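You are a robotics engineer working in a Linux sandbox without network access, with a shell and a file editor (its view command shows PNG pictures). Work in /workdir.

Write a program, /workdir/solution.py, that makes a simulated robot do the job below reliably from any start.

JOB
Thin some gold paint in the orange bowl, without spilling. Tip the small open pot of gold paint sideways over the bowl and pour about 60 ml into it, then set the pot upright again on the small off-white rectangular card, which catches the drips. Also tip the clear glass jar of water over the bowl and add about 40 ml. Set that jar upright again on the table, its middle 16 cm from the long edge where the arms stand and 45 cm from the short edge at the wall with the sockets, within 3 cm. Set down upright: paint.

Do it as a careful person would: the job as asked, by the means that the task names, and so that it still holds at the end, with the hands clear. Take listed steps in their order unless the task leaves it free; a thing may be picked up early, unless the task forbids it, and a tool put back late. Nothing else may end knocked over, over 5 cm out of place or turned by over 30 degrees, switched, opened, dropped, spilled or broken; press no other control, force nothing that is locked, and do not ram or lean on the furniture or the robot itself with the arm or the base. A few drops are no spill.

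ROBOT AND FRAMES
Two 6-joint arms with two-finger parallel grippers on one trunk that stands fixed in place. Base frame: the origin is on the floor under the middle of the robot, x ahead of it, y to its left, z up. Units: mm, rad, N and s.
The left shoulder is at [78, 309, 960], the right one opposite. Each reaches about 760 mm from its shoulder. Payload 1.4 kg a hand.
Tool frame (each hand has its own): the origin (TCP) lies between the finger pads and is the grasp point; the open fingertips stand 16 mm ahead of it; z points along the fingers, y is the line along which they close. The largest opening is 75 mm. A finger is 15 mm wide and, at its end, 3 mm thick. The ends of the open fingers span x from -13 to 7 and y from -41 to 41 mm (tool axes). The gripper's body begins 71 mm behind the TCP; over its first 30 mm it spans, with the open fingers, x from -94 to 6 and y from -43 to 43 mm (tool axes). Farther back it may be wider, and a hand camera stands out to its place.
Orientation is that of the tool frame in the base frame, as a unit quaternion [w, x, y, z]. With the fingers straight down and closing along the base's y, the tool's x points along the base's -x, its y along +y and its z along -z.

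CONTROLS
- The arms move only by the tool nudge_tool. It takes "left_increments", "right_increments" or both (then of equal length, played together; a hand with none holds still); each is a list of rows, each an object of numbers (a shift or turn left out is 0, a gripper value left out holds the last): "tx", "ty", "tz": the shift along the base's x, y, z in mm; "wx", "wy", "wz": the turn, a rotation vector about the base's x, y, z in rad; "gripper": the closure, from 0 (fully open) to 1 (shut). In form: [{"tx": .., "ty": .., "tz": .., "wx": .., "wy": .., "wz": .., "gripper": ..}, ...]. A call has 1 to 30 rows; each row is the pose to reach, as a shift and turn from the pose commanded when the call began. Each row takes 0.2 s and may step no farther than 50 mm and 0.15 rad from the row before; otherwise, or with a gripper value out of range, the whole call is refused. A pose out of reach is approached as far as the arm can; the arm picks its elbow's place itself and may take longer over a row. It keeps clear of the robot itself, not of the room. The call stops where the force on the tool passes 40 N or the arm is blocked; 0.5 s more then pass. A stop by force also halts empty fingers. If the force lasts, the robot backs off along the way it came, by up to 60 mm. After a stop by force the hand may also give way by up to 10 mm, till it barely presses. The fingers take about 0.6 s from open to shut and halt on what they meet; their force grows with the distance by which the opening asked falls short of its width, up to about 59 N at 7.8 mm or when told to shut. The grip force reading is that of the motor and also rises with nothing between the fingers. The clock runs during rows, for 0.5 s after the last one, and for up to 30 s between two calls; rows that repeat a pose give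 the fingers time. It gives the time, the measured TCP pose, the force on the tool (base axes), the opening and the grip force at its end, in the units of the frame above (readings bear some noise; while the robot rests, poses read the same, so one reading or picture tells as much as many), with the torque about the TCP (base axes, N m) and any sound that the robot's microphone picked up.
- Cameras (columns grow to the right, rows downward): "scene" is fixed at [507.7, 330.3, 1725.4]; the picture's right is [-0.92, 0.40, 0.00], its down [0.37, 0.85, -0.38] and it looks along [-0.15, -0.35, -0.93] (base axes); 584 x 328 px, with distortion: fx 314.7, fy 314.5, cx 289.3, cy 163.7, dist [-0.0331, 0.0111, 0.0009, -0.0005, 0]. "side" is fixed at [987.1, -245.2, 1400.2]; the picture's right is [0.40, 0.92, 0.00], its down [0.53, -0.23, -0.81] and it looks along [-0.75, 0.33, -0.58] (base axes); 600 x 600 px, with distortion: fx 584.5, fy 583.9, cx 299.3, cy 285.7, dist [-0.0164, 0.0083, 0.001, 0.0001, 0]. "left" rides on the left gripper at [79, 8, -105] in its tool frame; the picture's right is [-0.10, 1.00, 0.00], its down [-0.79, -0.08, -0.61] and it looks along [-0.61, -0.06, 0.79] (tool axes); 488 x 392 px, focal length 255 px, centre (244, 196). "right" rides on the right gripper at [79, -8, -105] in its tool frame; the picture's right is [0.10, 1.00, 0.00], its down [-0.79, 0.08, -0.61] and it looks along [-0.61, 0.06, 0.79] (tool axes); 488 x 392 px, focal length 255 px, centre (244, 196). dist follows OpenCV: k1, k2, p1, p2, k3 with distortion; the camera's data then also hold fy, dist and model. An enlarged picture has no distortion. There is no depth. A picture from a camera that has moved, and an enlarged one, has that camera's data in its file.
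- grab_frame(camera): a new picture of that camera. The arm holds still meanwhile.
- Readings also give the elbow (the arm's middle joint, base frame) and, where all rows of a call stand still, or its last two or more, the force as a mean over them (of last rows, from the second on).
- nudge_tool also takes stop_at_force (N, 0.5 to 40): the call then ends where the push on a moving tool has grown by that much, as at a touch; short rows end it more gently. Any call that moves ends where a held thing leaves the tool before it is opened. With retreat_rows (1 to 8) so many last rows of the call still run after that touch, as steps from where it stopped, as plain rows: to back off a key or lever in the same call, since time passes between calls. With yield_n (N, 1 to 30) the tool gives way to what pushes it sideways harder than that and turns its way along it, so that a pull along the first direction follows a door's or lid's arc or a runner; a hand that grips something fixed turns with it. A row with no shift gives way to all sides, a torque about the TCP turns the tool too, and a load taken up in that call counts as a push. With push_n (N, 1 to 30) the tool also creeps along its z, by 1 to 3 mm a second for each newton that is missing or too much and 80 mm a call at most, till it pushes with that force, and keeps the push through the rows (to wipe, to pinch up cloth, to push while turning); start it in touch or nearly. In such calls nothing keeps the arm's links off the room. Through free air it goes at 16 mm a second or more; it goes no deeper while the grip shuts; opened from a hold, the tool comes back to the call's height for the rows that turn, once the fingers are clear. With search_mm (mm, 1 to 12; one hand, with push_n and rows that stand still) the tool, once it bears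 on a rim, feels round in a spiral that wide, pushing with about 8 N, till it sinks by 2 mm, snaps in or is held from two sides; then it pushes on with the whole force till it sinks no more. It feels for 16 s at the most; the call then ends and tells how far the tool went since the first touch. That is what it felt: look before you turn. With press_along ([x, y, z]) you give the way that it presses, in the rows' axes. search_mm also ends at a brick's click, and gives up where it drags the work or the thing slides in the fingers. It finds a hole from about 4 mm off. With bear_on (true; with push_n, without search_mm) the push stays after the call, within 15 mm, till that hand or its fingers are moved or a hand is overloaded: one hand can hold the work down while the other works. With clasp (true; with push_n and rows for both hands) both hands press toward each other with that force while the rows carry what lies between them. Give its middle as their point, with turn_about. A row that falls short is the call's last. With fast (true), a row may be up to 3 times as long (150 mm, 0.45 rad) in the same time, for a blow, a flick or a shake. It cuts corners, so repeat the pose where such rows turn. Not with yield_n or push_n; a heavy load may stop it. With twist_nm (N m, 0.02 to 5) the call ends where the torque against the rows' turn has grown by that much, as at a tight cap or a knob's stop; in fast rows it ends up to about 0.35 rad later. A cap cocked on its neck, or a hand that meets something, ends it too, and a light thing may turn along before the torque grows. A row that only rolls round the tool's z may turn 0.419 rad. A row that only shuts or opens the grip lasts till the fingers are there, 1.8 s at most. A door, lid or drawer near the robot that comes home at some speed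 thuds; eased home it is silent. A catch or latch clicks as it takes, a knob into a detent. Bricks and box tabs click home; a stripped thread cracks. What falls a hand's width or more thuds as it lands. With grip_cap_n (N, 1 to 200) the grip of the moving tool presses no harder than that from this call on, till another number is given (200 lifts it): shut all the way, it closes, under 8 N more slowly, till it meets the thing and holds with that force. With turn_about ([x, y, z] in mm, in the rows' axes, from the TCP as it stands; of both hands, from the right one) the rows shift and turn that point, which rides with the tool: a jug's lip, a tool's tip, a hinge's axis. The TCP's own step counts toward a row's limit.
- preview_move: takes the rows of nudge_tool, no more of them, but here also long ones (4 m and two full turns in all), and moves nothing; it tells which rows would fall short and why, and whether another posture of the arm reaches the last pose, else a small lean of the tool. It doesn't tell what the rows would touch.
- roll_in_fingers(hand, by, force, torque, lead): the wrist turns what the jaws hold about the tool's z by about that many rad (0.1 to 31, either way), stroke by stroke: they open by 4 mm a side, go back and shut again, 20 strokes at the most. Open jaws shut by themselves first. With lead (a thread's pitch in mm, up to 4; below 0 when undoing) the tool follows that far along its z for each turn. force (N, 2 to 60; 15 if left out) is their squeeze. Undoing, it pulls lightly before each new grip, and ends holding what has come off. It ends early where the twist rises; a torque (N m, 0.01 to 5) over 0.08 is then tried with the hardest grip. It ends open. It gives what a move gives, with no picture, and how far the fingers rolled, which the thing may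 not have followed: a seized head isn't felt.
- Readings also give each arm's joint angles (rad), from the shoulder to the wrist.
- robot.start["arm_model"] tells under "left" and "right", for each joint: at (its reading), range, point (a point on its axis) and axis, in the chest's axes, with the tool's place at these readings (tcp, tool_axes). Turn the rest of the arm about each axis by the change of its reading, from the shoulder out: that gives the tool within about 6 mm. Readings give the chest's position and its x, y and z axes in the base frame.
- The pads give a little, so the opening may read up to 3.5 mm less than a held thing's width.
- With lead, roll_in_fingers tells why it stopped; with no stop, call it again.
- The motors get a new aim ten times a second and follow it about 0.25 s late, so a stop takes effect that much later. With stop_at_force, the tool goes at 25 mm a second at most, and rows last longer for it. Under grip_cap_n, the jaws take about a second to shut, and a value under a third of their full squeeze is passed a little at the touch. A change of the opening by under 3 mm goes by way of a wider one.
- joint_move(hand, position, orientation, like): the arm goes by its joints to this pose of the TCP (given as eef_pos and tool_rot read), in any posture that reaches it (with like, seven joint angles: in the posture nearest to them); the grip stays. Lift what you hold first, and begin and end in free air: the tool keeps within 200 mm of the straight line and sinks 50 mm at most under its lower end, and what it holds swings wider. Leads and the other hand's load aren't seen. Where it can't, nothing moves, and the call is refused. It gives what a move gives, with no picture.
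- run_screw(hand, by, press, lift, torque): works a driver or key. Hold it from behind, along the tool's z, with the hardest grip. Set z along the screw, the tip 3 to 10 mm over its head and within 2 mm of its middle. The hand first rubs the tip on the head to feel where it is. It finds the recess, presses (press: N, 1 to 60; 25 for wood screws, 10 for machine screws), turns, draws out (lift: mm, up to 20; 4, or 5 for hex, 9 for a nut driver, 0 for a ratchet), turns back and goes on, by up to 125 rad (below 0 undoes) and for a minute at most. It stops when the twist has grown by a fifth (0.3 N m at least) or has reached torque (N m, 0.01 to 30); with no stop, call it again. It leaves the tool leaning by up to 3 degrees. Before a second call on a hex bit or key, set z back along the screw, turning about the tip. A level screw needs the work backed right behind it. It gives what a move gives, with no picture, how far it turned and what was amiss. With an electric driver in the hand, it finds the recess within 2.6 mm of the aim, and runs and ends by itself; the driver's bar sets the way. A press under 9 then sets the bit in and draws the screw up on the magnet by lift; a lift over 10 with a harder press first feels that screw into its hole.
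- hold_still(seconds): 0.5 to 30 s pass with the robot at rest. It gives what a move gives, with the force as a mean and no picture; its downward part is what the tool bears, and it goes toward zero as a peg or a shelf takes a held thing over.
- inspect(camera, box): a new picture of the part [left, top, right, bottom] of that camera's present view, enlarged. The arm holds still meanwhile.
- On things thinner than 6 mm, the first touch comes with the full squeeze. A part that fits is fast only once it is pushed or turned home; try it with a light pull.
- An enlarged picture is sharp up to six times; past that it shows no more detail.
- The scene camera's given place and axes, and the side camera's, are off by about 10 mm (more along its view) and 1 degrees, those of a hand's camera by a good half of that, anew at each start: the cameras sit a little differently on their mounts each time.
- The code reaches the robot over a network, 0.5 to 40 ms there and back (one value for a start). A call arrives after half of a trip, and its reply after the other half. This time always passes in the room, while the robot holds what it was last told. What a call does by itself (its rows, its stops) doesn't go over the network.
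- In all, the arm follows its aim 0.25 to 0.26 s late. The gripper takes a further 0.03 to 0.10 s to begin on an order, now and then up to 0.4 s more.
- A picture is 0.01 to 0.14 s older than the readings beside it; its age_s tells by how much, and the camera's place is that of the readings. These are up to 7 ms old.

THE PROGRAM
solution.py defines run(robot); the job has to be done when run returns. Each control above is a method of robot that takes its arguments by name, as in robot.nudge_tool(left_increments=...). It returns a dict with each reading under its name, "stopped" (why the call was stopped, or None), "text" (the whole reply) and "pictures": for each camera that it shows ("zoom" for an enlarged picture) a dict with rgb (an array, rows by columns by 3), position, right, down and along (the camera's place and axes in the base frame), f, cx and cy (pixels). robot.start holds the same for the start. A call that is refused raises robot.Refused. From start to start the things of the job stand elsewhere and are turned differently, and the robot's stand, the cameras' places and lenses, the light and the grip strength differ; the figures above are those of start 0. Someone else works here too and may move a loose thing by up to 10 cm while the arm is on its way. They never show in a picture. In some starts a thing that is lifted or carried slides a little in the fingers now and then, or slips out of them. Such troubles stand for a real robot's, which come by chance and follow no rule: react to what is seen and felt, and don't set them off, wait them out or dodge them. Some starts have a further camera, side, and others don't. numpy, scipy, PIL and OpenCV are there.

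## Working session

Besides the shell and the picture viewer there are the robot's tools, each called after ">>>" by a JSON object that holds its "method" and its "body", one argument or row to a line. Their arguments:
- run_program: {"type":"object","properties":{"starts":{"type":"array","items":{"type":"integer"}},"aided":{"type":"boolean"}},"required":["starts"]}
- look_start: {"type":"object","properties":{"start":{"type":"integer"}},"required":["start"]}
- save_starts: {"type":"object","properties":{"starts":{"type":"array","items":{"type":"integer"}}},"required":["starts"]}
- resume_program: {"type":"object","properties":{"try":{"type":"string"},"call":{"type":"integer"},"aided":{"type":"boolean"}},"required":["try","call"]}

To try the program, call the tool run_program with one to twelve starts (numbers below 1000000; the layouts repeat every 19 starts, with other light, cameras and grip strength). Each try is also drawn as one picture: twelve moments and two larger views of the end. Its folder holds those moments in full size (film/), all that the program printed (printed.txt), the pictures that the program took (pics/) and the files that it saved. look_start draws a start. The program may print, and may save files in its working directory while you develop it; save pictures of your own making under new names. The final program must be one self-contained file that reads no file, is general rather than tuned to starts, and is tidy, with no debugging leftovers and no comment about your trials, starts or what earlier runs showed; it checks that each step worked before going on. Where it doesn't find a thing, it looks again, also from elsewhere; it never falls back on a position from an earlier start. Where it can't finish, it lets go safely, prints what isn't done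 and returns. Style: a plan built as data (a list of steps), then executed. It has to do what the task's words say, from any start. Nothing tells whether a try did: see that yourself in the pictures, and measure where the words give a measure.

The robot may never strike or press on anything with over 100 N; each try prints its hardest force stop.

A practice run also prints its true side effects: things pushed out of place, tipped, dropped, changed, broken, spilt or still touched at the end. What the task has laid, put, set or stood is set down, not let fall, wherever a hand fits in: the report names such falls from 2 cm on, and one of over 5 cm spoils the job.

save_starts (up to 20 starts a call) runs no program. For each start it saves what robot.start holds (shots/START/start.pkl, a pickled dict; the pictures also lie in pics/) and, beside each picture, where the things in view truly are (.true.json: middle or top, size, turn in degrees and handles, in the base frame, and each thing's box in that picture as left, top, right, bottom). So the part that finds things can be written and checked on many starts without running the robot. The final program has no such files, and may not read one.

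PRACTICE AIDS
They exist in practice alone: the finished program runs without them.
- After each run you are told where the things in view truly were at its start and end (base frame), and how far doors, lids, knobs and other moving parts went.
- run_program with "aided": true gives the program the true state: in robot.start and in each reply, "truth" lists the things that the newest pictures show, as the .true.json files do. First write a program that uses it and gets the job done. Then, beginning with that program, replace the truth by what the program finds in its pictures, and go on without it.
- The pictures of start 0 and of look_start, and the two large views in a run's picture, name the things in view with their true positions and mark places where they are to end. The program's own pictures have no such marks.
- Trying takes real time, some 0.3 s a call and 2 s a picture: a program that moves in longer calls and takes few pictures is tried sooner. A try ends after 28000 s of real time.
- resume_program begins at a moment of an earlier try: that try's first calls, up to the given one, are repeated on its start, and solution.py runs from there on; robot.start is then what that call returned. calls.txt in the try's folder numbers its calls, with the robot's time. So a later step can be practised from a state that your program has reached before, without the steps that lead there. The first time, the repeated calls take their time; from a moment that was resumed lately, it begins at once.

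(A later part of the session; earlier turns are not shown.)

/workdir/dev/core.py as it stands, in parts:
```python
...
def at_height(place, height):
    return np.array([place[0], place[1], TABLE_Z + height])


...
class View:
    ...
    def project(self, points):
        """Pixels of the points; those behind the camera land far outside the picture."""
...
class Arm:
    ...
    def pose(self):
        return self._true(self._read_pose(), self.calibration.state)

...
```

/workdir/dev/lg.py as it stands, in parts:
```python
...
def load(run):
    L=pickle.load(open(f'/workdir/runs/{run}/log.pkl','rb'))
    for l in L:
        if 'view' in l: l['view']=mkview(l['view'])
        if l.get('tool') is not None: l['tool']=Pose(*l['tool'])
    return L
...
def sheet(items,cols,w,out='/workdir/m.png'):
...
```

```bash
cd /workdir/dev; cat t_bowls.py t_vol3.py; grep -n "look" ../runs/013_start76/log.txt | cut -c1-140
```

```text
from lg import *
import sys
items=[]
for run in sys.argv[1:]:
    L=load(run); pick=[]
    for i,l in enumerate(L):
        if l.get('tool') is None or 'bowl' not in l['places']: continue
        t=0 if l['load'] is None else np.arccos(min(1,(l['tool']@Pose(*l['load'][1])).R[2,2]))/DEG
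        if t>35 or l['tag'].startswith('find_bowl'): pick.append(i)
    for i in pick[-5:]:
        l=L[i]; v=l['view']; c=at_height(l['places']['bowl'][0],30); u,w=v.project(c); h=int(70*v.f/np.linalg.norm(c-v.pose.p))
        items.append((f'{run[9:]} {i}',cv2.getRectSubPix(v.rgb,(2*h,2*h),(float(u),float(w)))))
sheet(items,5,260)
from lg import *
from t_vol import hidden_load
from t_vol2 import level
import sys
items=[]
for a in sys.argv[1:]:
    run,i=a.split(':'); l=load(run)[int(i)]; v=hidden_load(l,l['view']); p=Pose(*l['places']['bowl']); s=fit(v,BOWL.parts,p,on_table(BOWL),9)
    h,c=level(v,s.pose); print(a,(s.pose.p-p.p).round(1),round(s.score,2),h,round(level(v,p)[0],1),(v.pose.p-p.p).round())
    im=v.rgb.copy(); dots(im,v.project(s.pose.apply(58.3*unit_circle(40)+51*UP)),(0,255,255)); dots(im,v.project(s.pose.apply(np.interp(h,BOWL_DEPTHS,BOWL_RADII)*unit_circle(30)+h*UP)),(0,0,255))
    items.append((a,im[:230]))
sheet(items,3,488)
4: 170   7.3 look 1 find_wall 1 False gap 75.2
6: 180  43.1 look 2 find_wall 2 True gap 75.2
8: 187  47.4 look 3 find_wall 3 True gap 75.2
11: 203  58.8 look 4 find_bowl>locate>look_down 1 False gap 75.1
14: 215  63.8 look 5 pick_up>locate>look_down 2 True gap 75.1
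18: 226  69.3 look 6 pick_up 3 True gap 75.1
21: 232  73.1 look 7 pick_up 4 True gap 75.1
24: 240  76.2 look 8 pick_up 5 True gap 75.1
28: 250  81.3 look 9 pick_up>check_hold 6 True gap 58.6 ves [503.5  84.  792.2] 0.1 [([506.0, 74.0, 793.0], 0)]
32: 261  86.3 look 10 pick_up>check_hold 7 True gap 58.6 ves [500.2  85.3 864.6] 1.4 [([503.0, 75.0, 865.0], 2)]
36: 269  89.4 look 11 pour>pour>aim_at_bowl>check_hold 8 True gap 58.6 ves [498.   78.2 902.3] 1.0 [([501.0, 68.0, 902.0], 1)]
39: 287  94.6 look 12 pour>pour>aim_at_bowl>check_hold 9 True gap 58.6 ves [492.7  52.4 885.2] 44.0 [([495.0, 43.0, 884.0], 44)]
48: 548 120.5 look 13 pour>pour>check_hold 10 True gap 58.5 ves [499.4  76.4 897.5] 1.0 [([502.0, 66.0, 897.0], 1)]
54: 564 125.0 look 14 set_down>check_hold 11 True gap 58.5 ves [469.6 282.1 872.5] 0.6 [([473.0, 270.0, 873.0], 1)]
58: 578 129.5 look 15 set_down>check_hold 12 True gap 58.5 ves [528.8 281.6 829.5] 0.4 [([531.0, 269.0, 830.0], 1)]
66: 608 142.9 look 16 set_down>locate>look_down 13 True gap 75.2
```

```bash
cd /workdir; for r in runs/011_* runs/012_*; do echo $r; grep -h -E "stance|fit (spot|glimpse|bowl).*bowl|POURED|look.*(aim_at|pour)" $r/log.txt | cut -c1-110; done | head -120
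```

```text
runs/011_start38
 206  58.3   fit spot ['bowl'] 21 [0.2 1.4 0. ] 0.99
 275  85.3   stance [-62.6 -54. ] radial -51
 288  90.9 look 11 pour>pour>aim_at_bowl>check_hold 8 True gap 58.8 ves [377.9 -69.8 872.5] 0.7 [([378.0, -67.
 288  90.9   fit spot ['bowl'] 21 [-1.4  0.4  0. ] 0.58
 288  90.9   fit spot ['bowl'] 12 [7.8 4.7 0. ] 0.64
 288  90.9   fit spot ['bowl'] 12 [-6.6  4.7  0. ] 0.35
 288  90.9   fit spot ['bowl'] 12 [12.8 -6.   0. ] 0.2
 288  90.9   fit spot ['bowl'] 12 [11.9 -9.9  0. ] 0.2
 288  90.9   fit glimpse ['bowl'] 21 [-1.4  0.4  0. ] 0.58
 379 100.2   stance [-62.7 -54. ] radial -51
 431 135.9 look 13 pour>pour>aim_at_bowl>check_hold 9 True gap 58.8 ves [376.1 -69.6 877.6] 0.2 [([377.0, -66.
 431 135.9   fit spot ['bowl'] 21 [-0.9  2.3  0. ] 0.57
 431 135.9   fit spot ['bowl'] 12 [3.4 4.8 0. ] 0.57
 431 135.9   fit spot ['bowl'] 12 [  9.  -11.3   0. ] 0.16
 431 135.9   fit spot ['bowl'] 12 [-3.8  3.7  0. ] 0.22
 432 135.9   fit spot ['bowl'] 12 [13.6 -5.8  0. ] 0.18
 432 135.9   fit glimpse ['bowl'] 21 [-0.9  2.3  0. ] 0.57
 443 141.5 look 14 pour>pour>aim_at_bowl>check_hold 10 True gap 58.8 ves [386.  -55.6 865.9] 43.5 [([386.0, -5
 443 141.5   fit spot ['bowl'] 21 [0.8 0.  0. ] 0.98
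 494 159.7   POURED paint pot asked 80.4 got 80.4
 496 159.7 look 15 pour>pour>check_hold 11 True gap 58.6 ves [388.5 -54.8 858.5] 46.2 [([388.0, -53.0, 859.0],
 521 166.8 look 16 pour>pour>check_hold 12 True gap 58.6 ves [379.1 -75.2 866.3] 1.5 [([379.0, -72.0, 868.0], 
 751 257.2   fit spot ['bowl'] 21 [-2.2  1.5  0. ] 0.98
 800 286.7   stance [47.2 54. ] radial 35
 808 291.5 look 30 pour>pour>aim_at_bowl>check_hold 11 True gap 70.4 ves [ 371.2 -100.8  871.6] 1.2 [([372.0, 
 808 291.5   fit spot ['bowl'] 21 [-0.4 -2.4  0. ] 0.97
 819 296.4 look 31 pour>pour>aim_at_bowl>check_hold 12 True gap 70.4 ves [ 374.9 -120.   870.2] 43.4 [([376.0,
 819 296.4   fit spot ['bowl'] 21 [ 0.9 -0.6  0. ] 0.88
 881 309.9   POURED water jar asked 71.0 got 70.4
 884 309.9 look 36 pour>pour>check_hold 13 True gap 70.1 ves [ 381.1 -118.2  869.2] 45.9 [([382.0, -114.0, 869
 903 317.7 look 37 pour>pour>check_hold 14 True gap 70.1 ves [ 377.8 -100.1  873.2] 1.5 [([378.0, -97.0, 874.0
 937 342.1   fit spot ['bowl'] 21 [-0.4  0.9  0. ] 0.98
runs/011_start40
 208  59.0   fit spot ['bowl'] 21 [0.5 1.5 0. ] 0.98
 266  84.9   stance [-31.1  54. ] radial -43
 283  90.1 look 11 pour>pour>aim_at_bowl>check_hold 8 True gap 58.9 ves [383.8 -12.8 875. ] 0.3 [([390.0, -13.
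 283  90.1   fit spot ['bowl'] 21 [-1.  -0.9  0. ] 0.59
 283  90.1   fit spot ['bowl'] 12 [-10.2  13.8   0. ] 0.57
 284  90.1   fit spot ['bowl'] 12 [-6.9  1.1  0. ] 0.28
 284  90.1   fit spot ['bowl'] 12 [14.4 -3.1  0. ] 0.45
 284  90.1   fit spot ['bowl'] 12 [10.8 -4.2  0. ] 0.2
 284  90.1   fit glimpse ['bowl'] 21 [-1.  -0.9  0. ] 0.59
 373  98.1   stance [-31.3  54. ] radial -43
 419 133.1 look 13 pour>pour>aim_at_bowl>check_hold 9 True gap 58.9 ves [380.1 -12.8 875.1] 0.5 [([386.0, -13.
 419 133.1   fit spot ['bowl'] 21 [-2.8  1.9  0. ] 0.58
 419 133.1   fit spot ['bowl'] 12 [-12.6   9.8   0. ] 0.29
 420 133.1   fit spot ['bowl'] 12 [1.7 9.5 0. ] 0.58
 420 133.1   fit spot ['bowl'] 12 [13.6 -4.4  0. ] 0.35
 420 133.1   fit spot ['bowl'] 12 [ 8.4 -3.8  0. ] 0.37
 420 133.1   fit glimpse ['bowl'] 21 [-2.8  1.9  0. ] 0.58
 430 138.8 look 14 pour>pour>aim_at_bowl>check_hold 10 True gap 58.9 ves [363.1 -25.  866. ] 43.3 [([368.0, -2
 430 138.8   fit spot ['bowl'] 21 [-1.2  1.6  0. ] 0.98
 528 159.3   stance [-31.3  54. ] radial -43
 539 162.1 look 15 pour>pour>aim_at_bowl>check_hold 11 True gap 58.7 ves [380.9 -13.5 875.5] 0.2 [([387.0, -13
 539 162.1   fit spot ['bowl'] 21 [-0.2  0.3  0. ] 0.57
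 539 162.1   fit spot ['bowl'] 12 [2.1 9.  0. ] 0.58
 539 162.1   fit spot ['bowl'] 12 [-10.7  13.2   0. ] 0.2
 539 162.1   fit spot ['bowl'] 12 [  5.  -13.2   0. ] 0.42
 539 162.1   fit spot ['bowl'] 12 [  2.8 -11.1   0. ] 0.27
 539 162.1   fit glimpse ['bowl'] 21 [-0.2  0.3  0. ] 0.57
 561 168.1 look 16 pour>pour>aim_at_bowl>check_hold 12 True gap 58.7 ves [360.  -24.3 868. ] 43.7 [([365.0, -2
 561 168.1   fit spot ['bowl'] 21 [-0.2  0.   0. ] 0.97
 650 188.3   stance [-31.3  54. ] radial -43
 660 191.1 look 17 pour>pour>aim_at_bowl>check_hold 13 True gap 58.7 ves [380.6 -13.  874.8] 0.1 [([387.0, -12
 660 191.1   fit spot ['bowl'] 21 [-0.3  0.1  0. ] 0.58
 660 191.1   fit spot ['bowl'] 12 [2.6 9.  0. ] 0.58
 660 191.1   fit spot ['bowl'] 12 [-6.2 -1.5  0. ] 0.24
 660 191.1   fit spot ['bowl'] 12 [  4.5 -12.8   0. ] 0.39
 660 191.1   fit spot ['bowl'] 12 [ 1.3 -9.9  0. ] 0.3
 660 191.1   fit glimpse ['bowl'] 21 [-0.3  0.1  0. ] 0.58
 678 197.0 look 18 pour>pour>aim_at_bowl>check_hold 14 True gap 58.7 ves [360.3 -24.6 868.1] 43.9 [([366.0, -2
 678 197.0   fit spot ['bowl'] 21 [-0.2  0.2  0. ] 0.97
 759 217.3   stance [-31.3  54. ] radial -43
 766 220.1 look 19 pour>pour>aim_at_bowl>check_hold 15 True gap 58.7 ves [381.3 -13.4 877.3] 0.6 [([387.0, -13
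 766 220.1   fit spot ['bowl'] 21 [ 0.4 -0.4  0. ] 0.57
 766 220.1   fit spot ['bowl'] 12 [-13.2  12.6   0. ] 0.57
 766 220.1   fit spot ['bowl'] 12 [12.9  1.5  0. ] 0.58
 766 220.1   fit spot ['bowl'] 12 [8.2 9.4 0. ] 0.24
 766 220.1   fit spot ['bowl'] 12 [ 11.5 -12.3   0. ] 0.29
 766 220.1   fit glimpse ['bowl'] 21 [ 0.4 -0.4  0. ] 0.57
 778 225.7 look 20 pour>pour>aim_at_bowl>check_hold 16 True gap 58.7 ves [359.1 -23.9 867.9] 44.1 [([364.0, -2
 778 225.7   fit spot ['bowl'] 21 [ 0.2 -0.2  0. ] 0.98
runs/011_start45
 213  57.9   fit spot ['bowl'] 21 [0. 1. 0.] 0.98
 367 118.4   stance [-66.7 -54. ] radial -55
 378 123.8 look 16 pour>pour>aim_at_bowl>check_hold 13 True gap 57.6 ves [333.5 -73.4 849.8] 4.2 [([349.0, -75
 378 123.8   fit spot ['bowl'] 21 [-0.2 -0.2  0. ] 0.97
 390 128.7 look 17 pour>pour>aim_at_bowl>check_hold 14 True gap 57.6 ves [346.6 -61.9 858.3] 44.0 [([362.0, -6
 390 128.7   fit spot ['bowl'] 21 [-0.6  0.2  0. ] 0.97
 440 146.8   POURED paint pot asked 80.4 got 80.2
 443 146.8 look 18 pour>pour>check_hold 15 True gap 57.8 ves [349.8 -62.3 856.8] 46.5 [([365.0, -65.0, 856.0],
 471 154.7 look 19 pour>pour>check_hold 16 True gap 57.8 ves [339.3 -77.5 868.8] 2.7 [([355.0, -79.0, 870.0], 
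 583 193.9   fit spot ['bowl'] 21 [-1.3  0.2  0. ] 0.98
 643 224.6   stance [49.5 54. ] radial 38
 658 232.7 look 30 pour>pour>aim_at_bowl>check_hold 11 True gap 70.4 ves [ 338.1 -126.8  869.5] 0.8 [([353.0, 
 658 232.7   fit spot ['bowl'] 21 [ 0.5 -2.1  0. ] 0.97
 675 237.5 look 31 pour>pour>aim_at_bowl>check_hold 12 True gap 70.4 ves [ 344.5 -142.1  868.4] 43.6 [([360.0,
 675 237.5   fit spot ['bowl'] 21 [0.6 1.7 0. ] 0.85
 746 250.5   POURED water jar asked 71.0 got 70.4
 749 250.5 look 36 pour>pour>check_hold 13 True gap 70.1 ves [ 348.1 -138.7  870.4] 45.8 [([363.0, -140.0, 871
 761 258.0 look 37 pour>pour>check_hold 14 True gap 69.5 ves [ 344.7 -121.7  874.8] 1.5 [([358.0, -125.0, 875.
 799 284.0   fit spot ['bowl'] 21 [-1.1 -0.9  0. ] 0.98
runs/011_start47
 203  59.3   fit spot ['bowl'] 21 [0.  0.4 0. ] 0.99
 268  85.3   stance [-26.1  54. ] radial -38
 283  90.8 look 11 pour>pour>aim_at_bowl>check_hold 8 True gap 57.8 ves [460.9 -21.2 868.9] 1.1 [([460.0, -35.
 283  90.8   fit spot ['bowl'] 21 [-0.7 -0.4  0. ] 0.56
 283  90.8   fit spot ['bowl'] 12 [-14.4  12.3   0. ] 0.36
 283  90.8   fit spot ['bowl'] 12 [ 6.2 -0.6  0. ] 0.55
 283  90.8   fit spot ['bowl'] 12 [  3.9 -11.7   0. ] 0.14
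 283  90.8   fit spot ['bowl'] 12 [8.5 0.3 0. ] 0.05
 283  90.8   fit glimpse ['bowl'] 21 [-0.7 -0.4  0. ] 0.56
 360  99.6   stance [-26.2  54. ] radial -38
 406 131.8 look 13 pour>pour>aim_at_bowl>check_hold 9 True gap 57.4 ves [462.1 -23.6 879.5] 0.2 [([460.0, -37.
 406 131.8   fit spot ['bowl'] 21 [ 1.  -0.2  0. ] 0.53
 406 131.8   fit spot ['bowl'] 12 [-4.5 -2.8  0. ] 0.21
 406 131.8   fit spot ['bowl'] 12 [4.1 8.3 0. ] 0.46
 406 131.8   fit spot ['bowl'] 12 [14.4 -8.1  0. ] 0.26
 406 131.8   fit spot ['bowl'] 12 [ 6.2 -3.2  0. ] 0.17
```

```bash
cd /workdir/dev; cat > t_pv.py <<'E'
from lg import *
import sys
items=[]
for run in sys.argv[1:]:
    L=load(run); pick=[i for i,l in enumerate(L) if l.get('tool') is not None and l['load'] and ('pour' in l['tag']) and 'pick_up' not in l['tag']]
    for i in pick[-8:]:
        items.append((f'{run[9:]} {i}',L[i]['view'].rgb.copy()))
sheet(items,4,400)
E
python3 t_pv.py 011_start45 012_start64; grep -h -E "stance" ../runs/011_start45/log.txt ../runs/012_start64/log.txt
```

```text
 367 118.4   stance [-66.7 -54. ] radial -55
 643 224.6   stance [49.5 54. ] radial 38
 272  86.2   stance [-65.7 -54. ] radial -54
 500 191.0   stance [-47.8 -54. ] radial -12
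```

View /workdir/m.png

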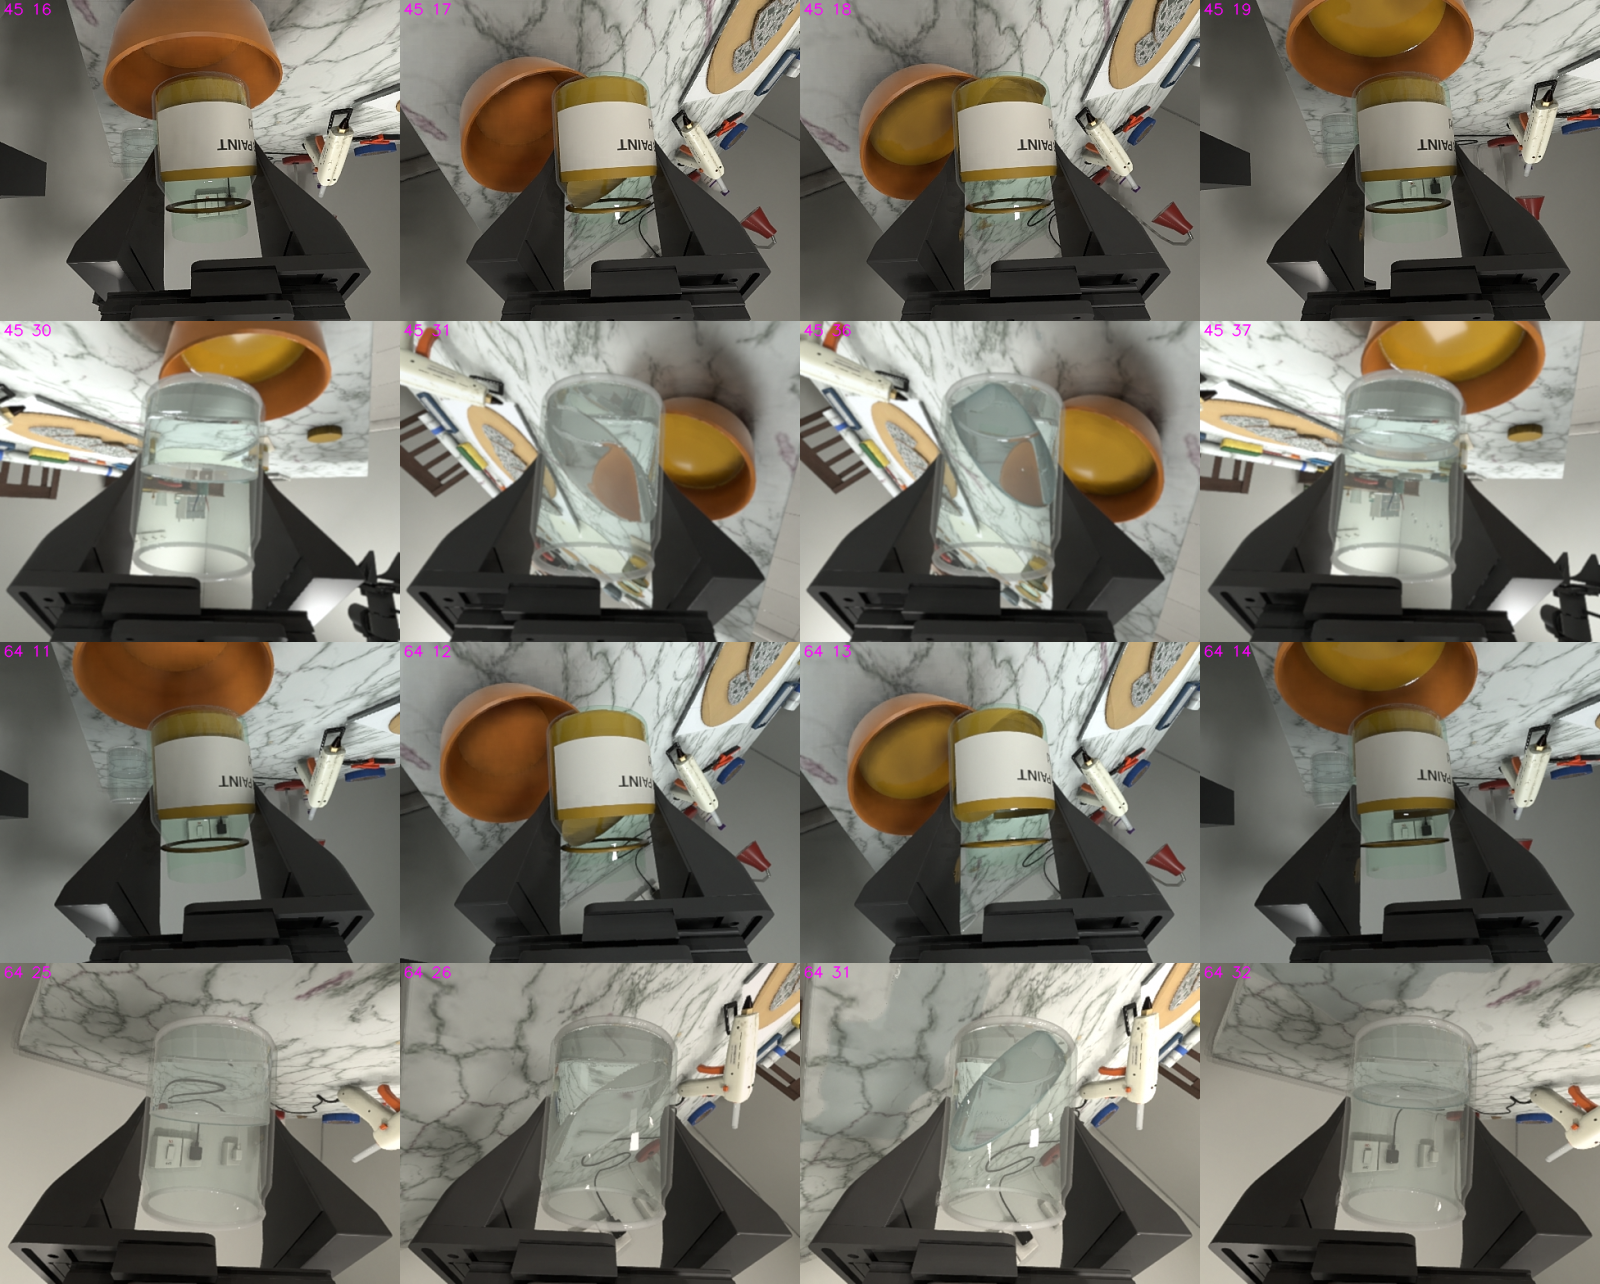

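```bash
cd /workdir/dev; cat > t_fg.py <<'E'
from lg import *
import sys,glob,os
items=[]
for run in sys.argv[1:]:
    L=load(run); pick=[i for i,l in enumerate(L) if l.get('tool') is not None and l['side']=='left' and l['load'] and 'set_down' in l['tag']]
    if pick:
        im=L[pick[0]]['view'].rgb[180:360,120:390].astype(float)
        items.append((f'{run[9:]} {pick[0]}',(255*(im/255)**0.6).astype(np.uint8)))
sheet(items,4,400)
E
python3 t_fg.py $(cd ../runs; ls -d 011_* 012_* 014_start10[13] 010_start[02]); for r in ../runs/011_* ../runs/012_*; do echo $r $(grep -h -m1 stance $r/log.txt); done
```

```text
../runs/011_start38 275 85.3 stance [-62.6 -54. ] radial -51
../runs/011_start40 266 84.9 stance [-31.1 54. ] radial -43
../runs/011_start45 367 118.4 stance [-66.7 -54. ] radial -55
../runs/011_start47 268 85.3 stance [-26.1 54. ] radial -38
../runs/011_start50 262 83.3 stance [-22.5 54. ] radial -35
../runs/011_start51 273 85.6 stance [-32.8 54. ] radial -45
../runs/012_start57 255 87.4 stance [-61.1 -54. ] radial -49
../runs/012_start59 262 84.5 stance [-31.9 54. ] radial -44
../runs/012_start64 272 86.2 stance [-65.7 -54. ] radial -54
../runs/012_start66 251 88.6 stance [-27.9 54. ] radial -40
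../runs/012_start69 268 86.4 stance [-20.2 54. ] radial -32
../runs/012_start70 263 86.0 stance [-33.5 54. ] radial -45
```

View /workdir/m.png

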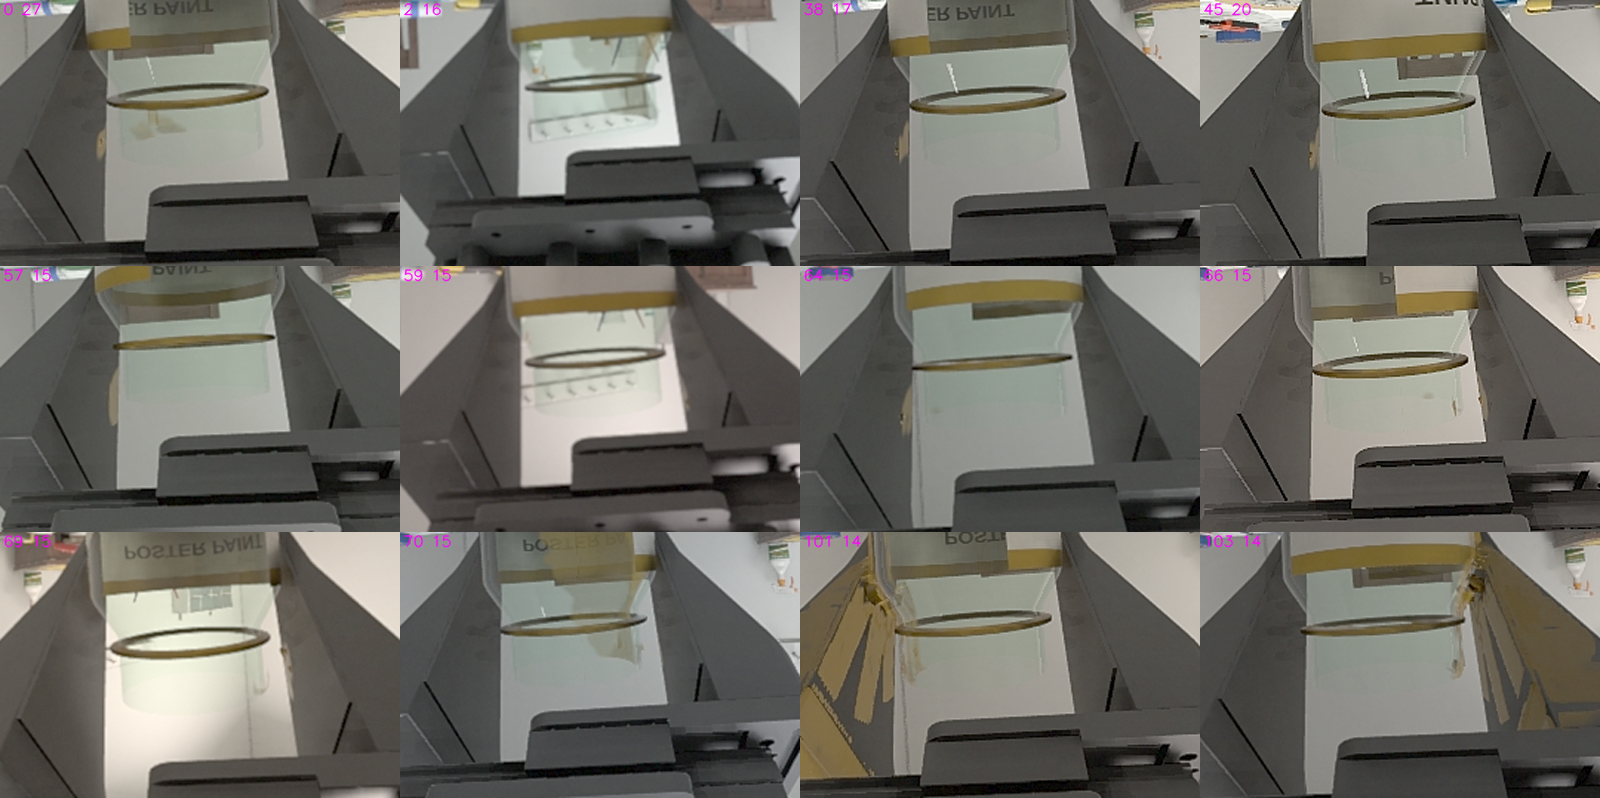

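```bash
cd /workdir/dev; cat t_stance.py; sed -n '24,80p' ../runs/014_start100/log.txt | cut -c1-230
```

```text
from core import *
import pickle,json,sys
np.set_printoptions(precision=0,suppress=True,linewidth=200)
class R:
    Refused=Exception
    def __init__(s,st): s.start=st
NAMES={'bead bowl':BOWL,'poster paint jar':POT,'rinsing jar':JAR,'cardboard gift tag':CARD}
for s in range(19):
    job=Job(R(pickle.load(open(f'../shots/{s}/start.pkl','rb'))))
    T={t['name']:np.array(t.get('centre',t.get('top')),float) for t in json.load(open(f'../shots/{s}/pics/000_scene.true.json'))['things']}
    room=job.room; out=[]
    for P in (PAINT,WATER):
        room.places={th:standing(T[n],0) for n,th in NAMES.items()}
        del room.places[P.vessel]
        if P is WATER: room.places[POT]=room.places[CARD]
        arm=job.arms[P.side]; arm.load=Load(P.vessel,GRASP.inverse()); rad=bearing(room.places[BOWL].p-arm.foot)
        for aside in (90,):
            ok=[]
            for sg in (-1,1):
                for turn in range(-72,73,12):
                    st=(rad+turn*DEG,sg*aside*DEG); poses=[room.tipped(arm,P,st,part*P.tilt) for part in (0,.2,.4,.6,.8,1.08)]
                    path=arm.solve(poses)
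                    if path is None: continue
                    c=min(room.clearance(arm,p,j,(CARD,BOWL)) for p,j in zip(poses,path))
                    if c>15: ok.append((abs(turn),sg,turn,round(c)))
            ok.sort(); out.append(f'{P.vessel.name[:5]}{aside} n={len(ok):2d} {ok[0][1:] if ok else None}')
    print(s,' | '.join(out))
 296  77.3 look 8 pick_up 5 True gap 74.8
 296  77.3   fit glimpse ['paint pot'] 21 [-5.1  4.3  0. ] 0.65
 300  80.9   move l 6 [442.  89. 795.] err [-1.3  0.5 -0.1] lat -0.8 [-0.2  0.2 -0.1] F [-2.6, 1.7, 1.7] 74.8
 302  82.3   grip 1.0 59.0 56.0 [443.3  88.2 795. ]
 305  82.3 look 9 pick_up>check_hold 6 True gap 59.0 ves [442.8  89.1 793.3] 0.0 [([450.0, 99.0, 793.0], 0)]
 305  82.3   fit check_hold ['paint pot'] 24 [-0.  -0.   1.7] 0.6
 310  85.4   move l 4 [444.  89. 796.] err [2.  0.2 1. ] lat 1.8 [-0.2 -0.   0. ] F [-2.3, 1.3, -2.9] 59.0
 315  87.8 STOPPED nudge_tool stopped in row 8 (left hand): the held thing left the tool; the commanded pose is now the measured one "p: 74.9\nright_grasp_force: 0.0\nright_joint angles: [-0.567, -0.113, 0.0, 1.768, 1.251, 1.62, 0
 315  87.8 PRINT Trouble in the step 'pick up the paint pot': the left arm stopped short: stopped in row 8 (left hand): the held thing left the tool; the commanded pose is now the measured one.
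 315  87.8 RECOVER
 317  90.1   move l 4 [450.  86. 883.] err [ 1.1 -0.4  0.9] lat 0.7 [-0.1 -0.3  0. ] F [1.4, -0.1, 0.3] 0.1
 319  92.0   grip 0.0 74.4 0.2 [450.1  85.8 882.7]
 323  94.8   move l 11 [417. 129. 930.] err [ 2.4 -1.5 -1.6] lat 1.1 [ 0.4 -0.3  0.4] F [3.9, -1.6, -1.1] 74.4
 327  98.5   move l 10 [389. 112. 941.] err [-0.7  0.3  0.1] lat -0.1 [-0.5 -0.1 -0.3] F [-2.4, 2.0, -0.7] 74.4
 333  98.5 look 10 pick_up>locate>look_down 7 True gap 74.4
 333  98.5   fit spot ['paint pot'] 21 [-11.5   5.2   0. ] 0.71
 333  98.5   azimuth -53 radial -29
 340 104.1   move l 10 [406. 134. 848.] err [-0.2 -1.1  2.8] lat -0.8 [0.3 0.  0.1] F [0.3, -0.5, 1.8] 74.4
 344 104.1 look 11 pick_up 8 True gap 74.4
 344 104.1   fit glimpse ['paint pot'] 21 [-1.1  1.1  0. ] 0.71
 348 107.5   move l 5 [414. 122. 827.] err [-4.1  1.5 -0.3] lat -2.6 [ 0.1  0.5 -0.2] F [-2.2, 1.2, 1.1] 74.4
 351 107.5 look 12 pick_up 9 True gap 74.4
 351 107.5   fit glimpse ['paint pot'] 21 [-2.5  2.   0. ] 0.68
 354 110.8   move l 5 [426. 108. 812.] err [0.  1.5 0.3] lat 0.8 [ 0.  -0.2 -0.2] F [-3.7, 2.6, 2.1] 74.4
 357 110.8 look 13 pick_up 10 True gap 74.4
 358 110.8   fit glimpse ['paint pot'] 21 [-2.8  4.1  0. ] 0.7
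 362 114.3   move l 6 [439.  90. 794.] err [-0.5 -1.3  1. ] lat -1.1 [-0.   0.1  0.1] F [-2.9, 1.3, 2.1] 74.4
 364 116.1   grip 1.0 58.0 55.7 [440.9  89.8 795.5]
 368 116.1 look 14 pick_up>check_hold 11 True gap 58.0 ves [439.7  90.7 793. ] 0.0 [([446.0, 101.0, 793.0], 0)]
 368 116.1   fit check_hold ['paint pot'] 24 [ 0.  -0.   1.5] 0.61
 374 119.3   move l 4 [441.  89. 796.] err [ 1.1 -1.4  1.9] lat 0.2 [-0.1 -0.3  0.1] F [-0.5, 0.9, -2.9] 58.0
 379 121.5   move l 8 [437.  91. 869.] err [-3.6  0.8 -6.4] lat -2.6 [ 0.4  0.8 -0.1] F [-0.9, 1.1, -5.2] 58.0
 382 121.5 look 15 pick_up>check_hold 12 True gap 58.0 ves [436.1  92.4 866.2] 1.0 [([442.0, 103.0, 867.0], 1)]
 382 121.5   fit check_hold ['paint pot'] 24 [ 0.  -0.   1.7] 0.67
 382 121.5   stance [-42.5  90. ] radial -42
 401 126.8 STOPPED nudge_tool stopped in row 9 (left hand): the held thing left the tool; the commanded pose is now the measured one "ap: 74.9\nright_grasp_force: 0.1\nright_joint angles: [-0.567, -0.113, 0.0, 1.768, 1.251, 1.62, 
 401 126.8 PRINT Trouble in the step 'pour 60 ml of paint into the bowl': the left arm stopped short: stopped in row 9 (left hand): the held thing left the tool; the commanded pose is now the measured one.
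 401 126.8 RECOVER
 419 129.2   move l 4 [432. -51. 901.] err [ 1.5 -1.3  1.8] lat 0.2 [-0.3 -0.4 -0. ] F [1.0, -0.4, 0.0] 0.0
 431 130.7   grip 0.0 74.4 0.1 [432.3 -51.  901. ]
 455 133.5   move l 11 [392. -14. 947.] err [ 2.2 -3.  -1.1] lat -0.6 [-0.2 -0.2  0.2] F [2.6, -2.7, -0.4] 74.4
 484 137.0   move l 9 [380. -10. 942.] err [0.2 0.9 1.1] lat 0.8 [-0.5 -0.4  0.2] F [-5.4, 4.3, -0.8] 74.4
 488 137.0 look 16 pour>pick_up>locate>look_down 13 True gap 74.4
 488 137.0   fit spot ['paint pot'] 21 [ 1.3 17.3  0. ] 0.64
 488 137.0   fit spot ['paint pot'] 12 [-13.2   8.2   0. ] 0.45
 488 137.0   fit spot ['paint pot'] 12 [-6.   3.5  0. ] 0.22
 488 137.0   fit spot ['paint pot'] 12 [ 2.6 -5.8  0. ] 0.66
 488 137.0   fit spot ['paint pot'] 12 [11.4 14.4  0. ] 0.21
 489 137.0 PRINT Trouble in the step 'pour 60 ml of paint into the bowl': the left arm has no room.
 489 137.0 RECOVER
 540 143.3   move l 3 [380.   2. 935.] err [ 0.3 -2.6 -4.8] lat -1.7 [ 0.3  0.4 -0.2] F [3.6, -3.6, 0.1] 74.4
 544 143.3 look 17 pour>pick_up>locate>look_down 14 True gap 74.4
 544 143.3   fit spot ['paint pot'] 21 [0.4 0.6 0. ] 0.59
 545 143.3 PRINT Trouble in the step 'pour 60 ml of paint into the bowl': the left arm has no room.
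 545 143.3 RECOVER
 594 149.7   move l 3 [380.   3. 935.] err [-0.7 -2.3 -5. ] lat -2.2 [ 0.3  0.4 -0.1] F [2.5, -3.1, 1.4] 74.4
 599 149.7 look 18 pour>pick_up>locate>look_down 15 True gap 74.4
```

```bash
cd /workdir/dev; sed -i 's/for aside in (90,):/for aside in (30,36,42,48,54):/' t_stance.py; time python3 t_stance.py | sed 's/paint/p/g; s/water/w/g' | cut -c1-330
```

```text
0 p30 n= 8 (-1, -36, 45) | p36 n= 8 (-1, -36, 87) | p42 n=10 (-1, -24, 85) | p48 n=12 (-1, -12, 60) | p54 n=12 (-1, -12, 89) | w30 n=14 (-1, 0, 35) | w36 n=16 (-1, 0, 55) | w42 n=16 (-1, 0, 56) | w48 n=16 (-1, 0, 56) | w54 n=18 (-1, 0, 57)
1 p30 n= 0 None | p36 n= 0 None | p42 n= 2 (-1, -48, 67) | p48 n= 4 (-1, -36, 61) | p54 n= 6 (-1, -24, 56) | w30 n= 8 (-1, -36, 54) | w36 n=10 (-1, -24, 36) | w42 n=10 (-1, -24, 114) | w48 n=12 (-1, -12, 92) | w54 n=14 (-1, 0, 48)
2 p30 n= 8 (-1, -36, 57) | p36 n=10 (-1, -24, 54) | p42 n=12 (-1, -12, 24) | p48 n=12 (-1, -12, 51) | p54 n=14 (-1, 0, 39) | w30 n=12 (-1, -12, 30) | w36 n=12 (-1, -12, 65) | w42 n=14 (-1, 0, 43) | w48 n=14 (-1, 0, 80) | w54 n=16 (-1, 0, 87)
3 p30 n= 0 None | p36 n= 0 None | p42 n= 0 None | p48 n= 0 None | p54 n= 2 (-1, -36, 38) | w30 n=10 (-1, -24, 52) | w36 n=12 (-1, -12, 35) | w42 n=12 (-1, -12, 83) | w48 n=14 (-1, 0, 54) | w54 n=14 (-1, 0, 104)
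4 p30 n= 2 (-1, -60, 110) | p36 n= 4 (-1, -48, 117) | p42 n= 6 (-1, -36, 110) | p48 n= 8 (-1, -24, 100) | p54 n= 8 (-1, -24, 107) | w30 n=10 (-1, -24, 65) | w36 n=12 (-1, -12, 50) | w42 n=14 (-1, 0, 24) | w48 n=14 (-1, 0, 67) | w54 n=16 (-1, 0, 113)
5 p30 n= 8 (-1, -36, 35) | p36 n= 8 (-1, -36, 114) | p42 n=10 (-1, -24, 90) | p48 n=12 (-1, -12, 53) | p54 n=12 (-1, -12, 92) | w30 n=10 (-1, -24, 67) | w36 n=12 (-1, -12, 52) | w42 n=14 (-1, 0, 27) | w48 n=14 (-1, 0, 68) | w54 n=16 (-1, 0, 114)
6 p30 n= 2 (-1, -60, 103) | p36 n= 4 (-1, -48, 99) | p42 n= 6 (-1, -36, 90) | p48 n= 8 (-1, -24, 63) | p54 n= 8 (-1, -24, 88) | w30 n=10 (-1, -24, 49) | w36 n=12 (-1, -12, 31) | w42 n=12 (-1, -12, 81) | w48 n=14 (-1, 0, 51) | w54 n=14 (-1, 0, 102)
7 p30 n= 8 (-1, -36, 48) | p36 n=10 (-1, -24, 20) | p42 n=10 (-1, -24, 98) | p48 n=12 (-1, -12, 62) | p54 n=12 (-1, -12, 92) | w30 n=15 (-1, 0, 36) | w36 n=16 (-1, 0, 36) | w42 n=16 (-1, 0, 36) | w48 n=18 (-1, 0, 36) | w54 n=18 (-1, 0, 37)
8 p30 n= 4 (-1, -36, 53) | p36 n= 6 (-1, -24, 50) | p42 n= 8 (-1, -12, 35) | p48 n= 8 (-1, -12, 54) | p54 n=10 (-1, 0, 48) | w30 n=10 (-1, 0, 22) | w36 n=11 (-1, 0, 22) | w42 n=11 (-1, 0, 22) | w48 n=12 (-1, 0, 22) | w54 n=12 (-1, 0, 22)
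9 p30 n= 6 (-1, -48, 100) | p36 n= 8 (-1, -36, 82) | p42 n=10 (-1, -24, 45) | p48 n=10 (-1, -24, 108) | p54 n=12 (-1, -12, 92) | w30 n=10 (-1, -24, 42) | w36 n=12 (-1, -12, 22) | w42 n=12 (-1, -12, 76) | w48 n=14 (-1, 0, 45) | w54 n=14 (-1, 0, 98)
10 p30 n= 6 (-1, -48, 96) | p36 n= 8 (-1, -36, 76) | p42 n= 8 (-1, -36, 124) | p48 n=10 (-1, -24, 109) | p54 n=12 (-1, -12, 92) | w30 n=10 (-1, -24, 65) | w36 n=12 (-1, -12, 50) | w42 n=14 (-1, 0, 24) | w48 n=14 (-1, 0, 66) | w54 n=16 (-1, 0, 113)
11 p30 n= 2 (-1, -60, 124) | p36 n= 4 (-1, -48, 116) | p42 n= 6 (-1, -36, 107) | p48 n= 8 (-1, -24, 97) | p54 n=10 (-1, -12, 78) | w30 n=10 (-1, -24, 42) | w36 n=12 (-1, -12, 22) | w42 n=12 (-1, -12, 75) | w48 n=14 (-1, 0, 45) | w54 n=14 (-1, 0, 98)
12 p30 n= 6 (-1, -48, 82) | p36 n= 8 (-1, -36, 77) | p42 n=10 (-1, -24, 59) | p48 n=10 (-1, -24, 67) | p54 n=12 (-1, -12, 59) | w30 n= 4 (-1, -48, 114) | w36 n= 6 (-1, -36, 112) | w42 n= 8 (-1, -24, 101) | w48 n=10 (-1, -12, 76) | w54 n=10 (-1, -12, 131)
13 p30 n= 6 (-1, -48, 69) | p36 n= 8 (-1, -36, 67) | p42 n=10 (-1, -24, 64) | p48 n=12 (-1, -12, 20) | p54 n=12 (-1, -12, 66) | w30 n=12 (-1, -12, 41) | w36 n=14 (-1, 0, 22) | w42 n=14 (-1, 0, 52) | w48 n=16 (-1, 0, 87) | w54 n=16 (-1, 0, 101)
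14 p30 n= 8 (-1, -36, 68) | p36 n=10 (-1, -24, 46) | p42 n=10 (-1, -24, 63) | p48 n=12 (-1, -12, 56) | p54 n=14 (-1, 0, 30) | w30 n= 8 (-1, -36, 89) | w36 n=10 (-1, -24, 79) | w42 n=12 (-1, -12, 59) | w48 n=14 (-1, 0, 19) | w54 n=14 (-1, 0, 85)
15 p30 n= 0 None | p36 n= 0 None | p42 n= 2 (-1, -48, 85) | p48 n= 4 (-1, -36, 81) | p54 n= 6 (-1, -24, 74) | w30 n=10 (-1, -24, 23) | w36 n=10 (-1, -24, 83) | w42 n=12 (-1, -12, 63) | w48 n=14 (-1, 0, 27) | w54 n=14 (-1, 0, 89)
16 p30 n= 0 None | p36 n= 0 None | p42 n= 0 None | p48 n= 0 None | p54 n= 2 (-1, -36, 137) | w30 n= 4 (-1, -48, 77) | w36 n= 6 (-1, -36, 70) | w42 n= 6 (-1, -36, 130) | w48 n= 8 (-1, -24, 132) | w54 n=10 (-1, -12, 127)
17 p30 n= 6 (-1, -48, 117) | p36 n= 8 (-1, -36, 103) | p42 n=10 (-1, -24, 77) | p48 n=12 (-1, -12, 31) | p54 n=12 (-1, -12, 92) | w30 n=10 (-1, -24, 38) | w36 n=12 (-1, -12, 16) | w42 n=12 (-1, -12, 72) | w48 n=14 (-1, 0, 41) | w54 n=14 (-1, 0, 96)
18 p30 n= 0 None | p36 n= 0 None | p42 n= 0 None | p48 n= 0 None | p54 n= 2 (-1, -36, 88) | w30 n= 0 None | w36 n= 0 None | w42 n= 2 (-1, -48, 89) | w48 n= 4 (-1, -36, 146) | w54 n= 6 (-1, -24, 130)
real	4m16.218s
user	4m15.570s
sys	0m0.292s
```

```bash
cd /workdir/dev; cat > t_mix.py <<'E'
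from lg import *
import sys
items=[]
for run in sys.argv[1:]:
    L=load(run)
    pick=[i for i,l in enumerate(L) if l.get('tool') is not None and l['side']=='right' and l['load'] and 'pour' in l['tag'] and 'pick_up' not in l['tag']]
    for i in pick[-1:]:
        l=L[i]; v=l['view']; c=at_height(l['places']['bowl'][0],30); u,w=v.project(c); h=int(70*v.f/np.linalg.norm(c-v.pose.p))
        items.append((f'{run} {i}',cv2.getRectSubPix(v.rgb,(2*h,2*h),(float(u),float(w)))))
sheet(items,6,230)
E
python3 t_mix.py $(cd ../runs; ls -d 011_* 014_*); grep -h -E "CONTENT|POURED" ../runs/014_*/log.txt | awk '{printf "%s ", $0; if (/POURED water/) w=1; else if (w) {print ""; w=0}}' | sed 's/ *[0-9]* *[0-9.]*   CONTENT/ C/g; s/ *[0-9]* *[0-9.]*   POURED/ P/g'
```

```text
 C 0.0 P paint pot asked 81.2 got 81.1 C 58.6 C 66.7 P water jar asked 68.6 got 68.7 C 97.4 
 C 0.0 P paint pot asked 81.2 got 81.6 C 60.2 C 76.4 P water jar asked 68.6 got 68.5 C 109.3 
 C 0.0 P paint pot asked 81.2 got 81.5 C 65.1 C 73.2 P water jar asked 68.6 got 68.7 C 125.8 
 C 0.0 P paint pot asked 81.2 got 81.3 C 61.8 C 76.4 P water jar asked 68.6 got 68.6 C 117.6 
 C 0.0 P paint pot asked 81.2 got 81.6 C 73.2 C 58.6 P water jar asked 68.6 got 68.7 C 103.1 
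 C 0.0 P paint pot asked 81.2 got 81.0 C 60.2 C 63.5 P water jar asked 68.6 got 68.8 C 105.2 
 C 0.0 P paint pot asked 81.2 got 81.2 C 68.3 C 74.8 P water jar asked 68.6 got 68.8 C 113.4 
```

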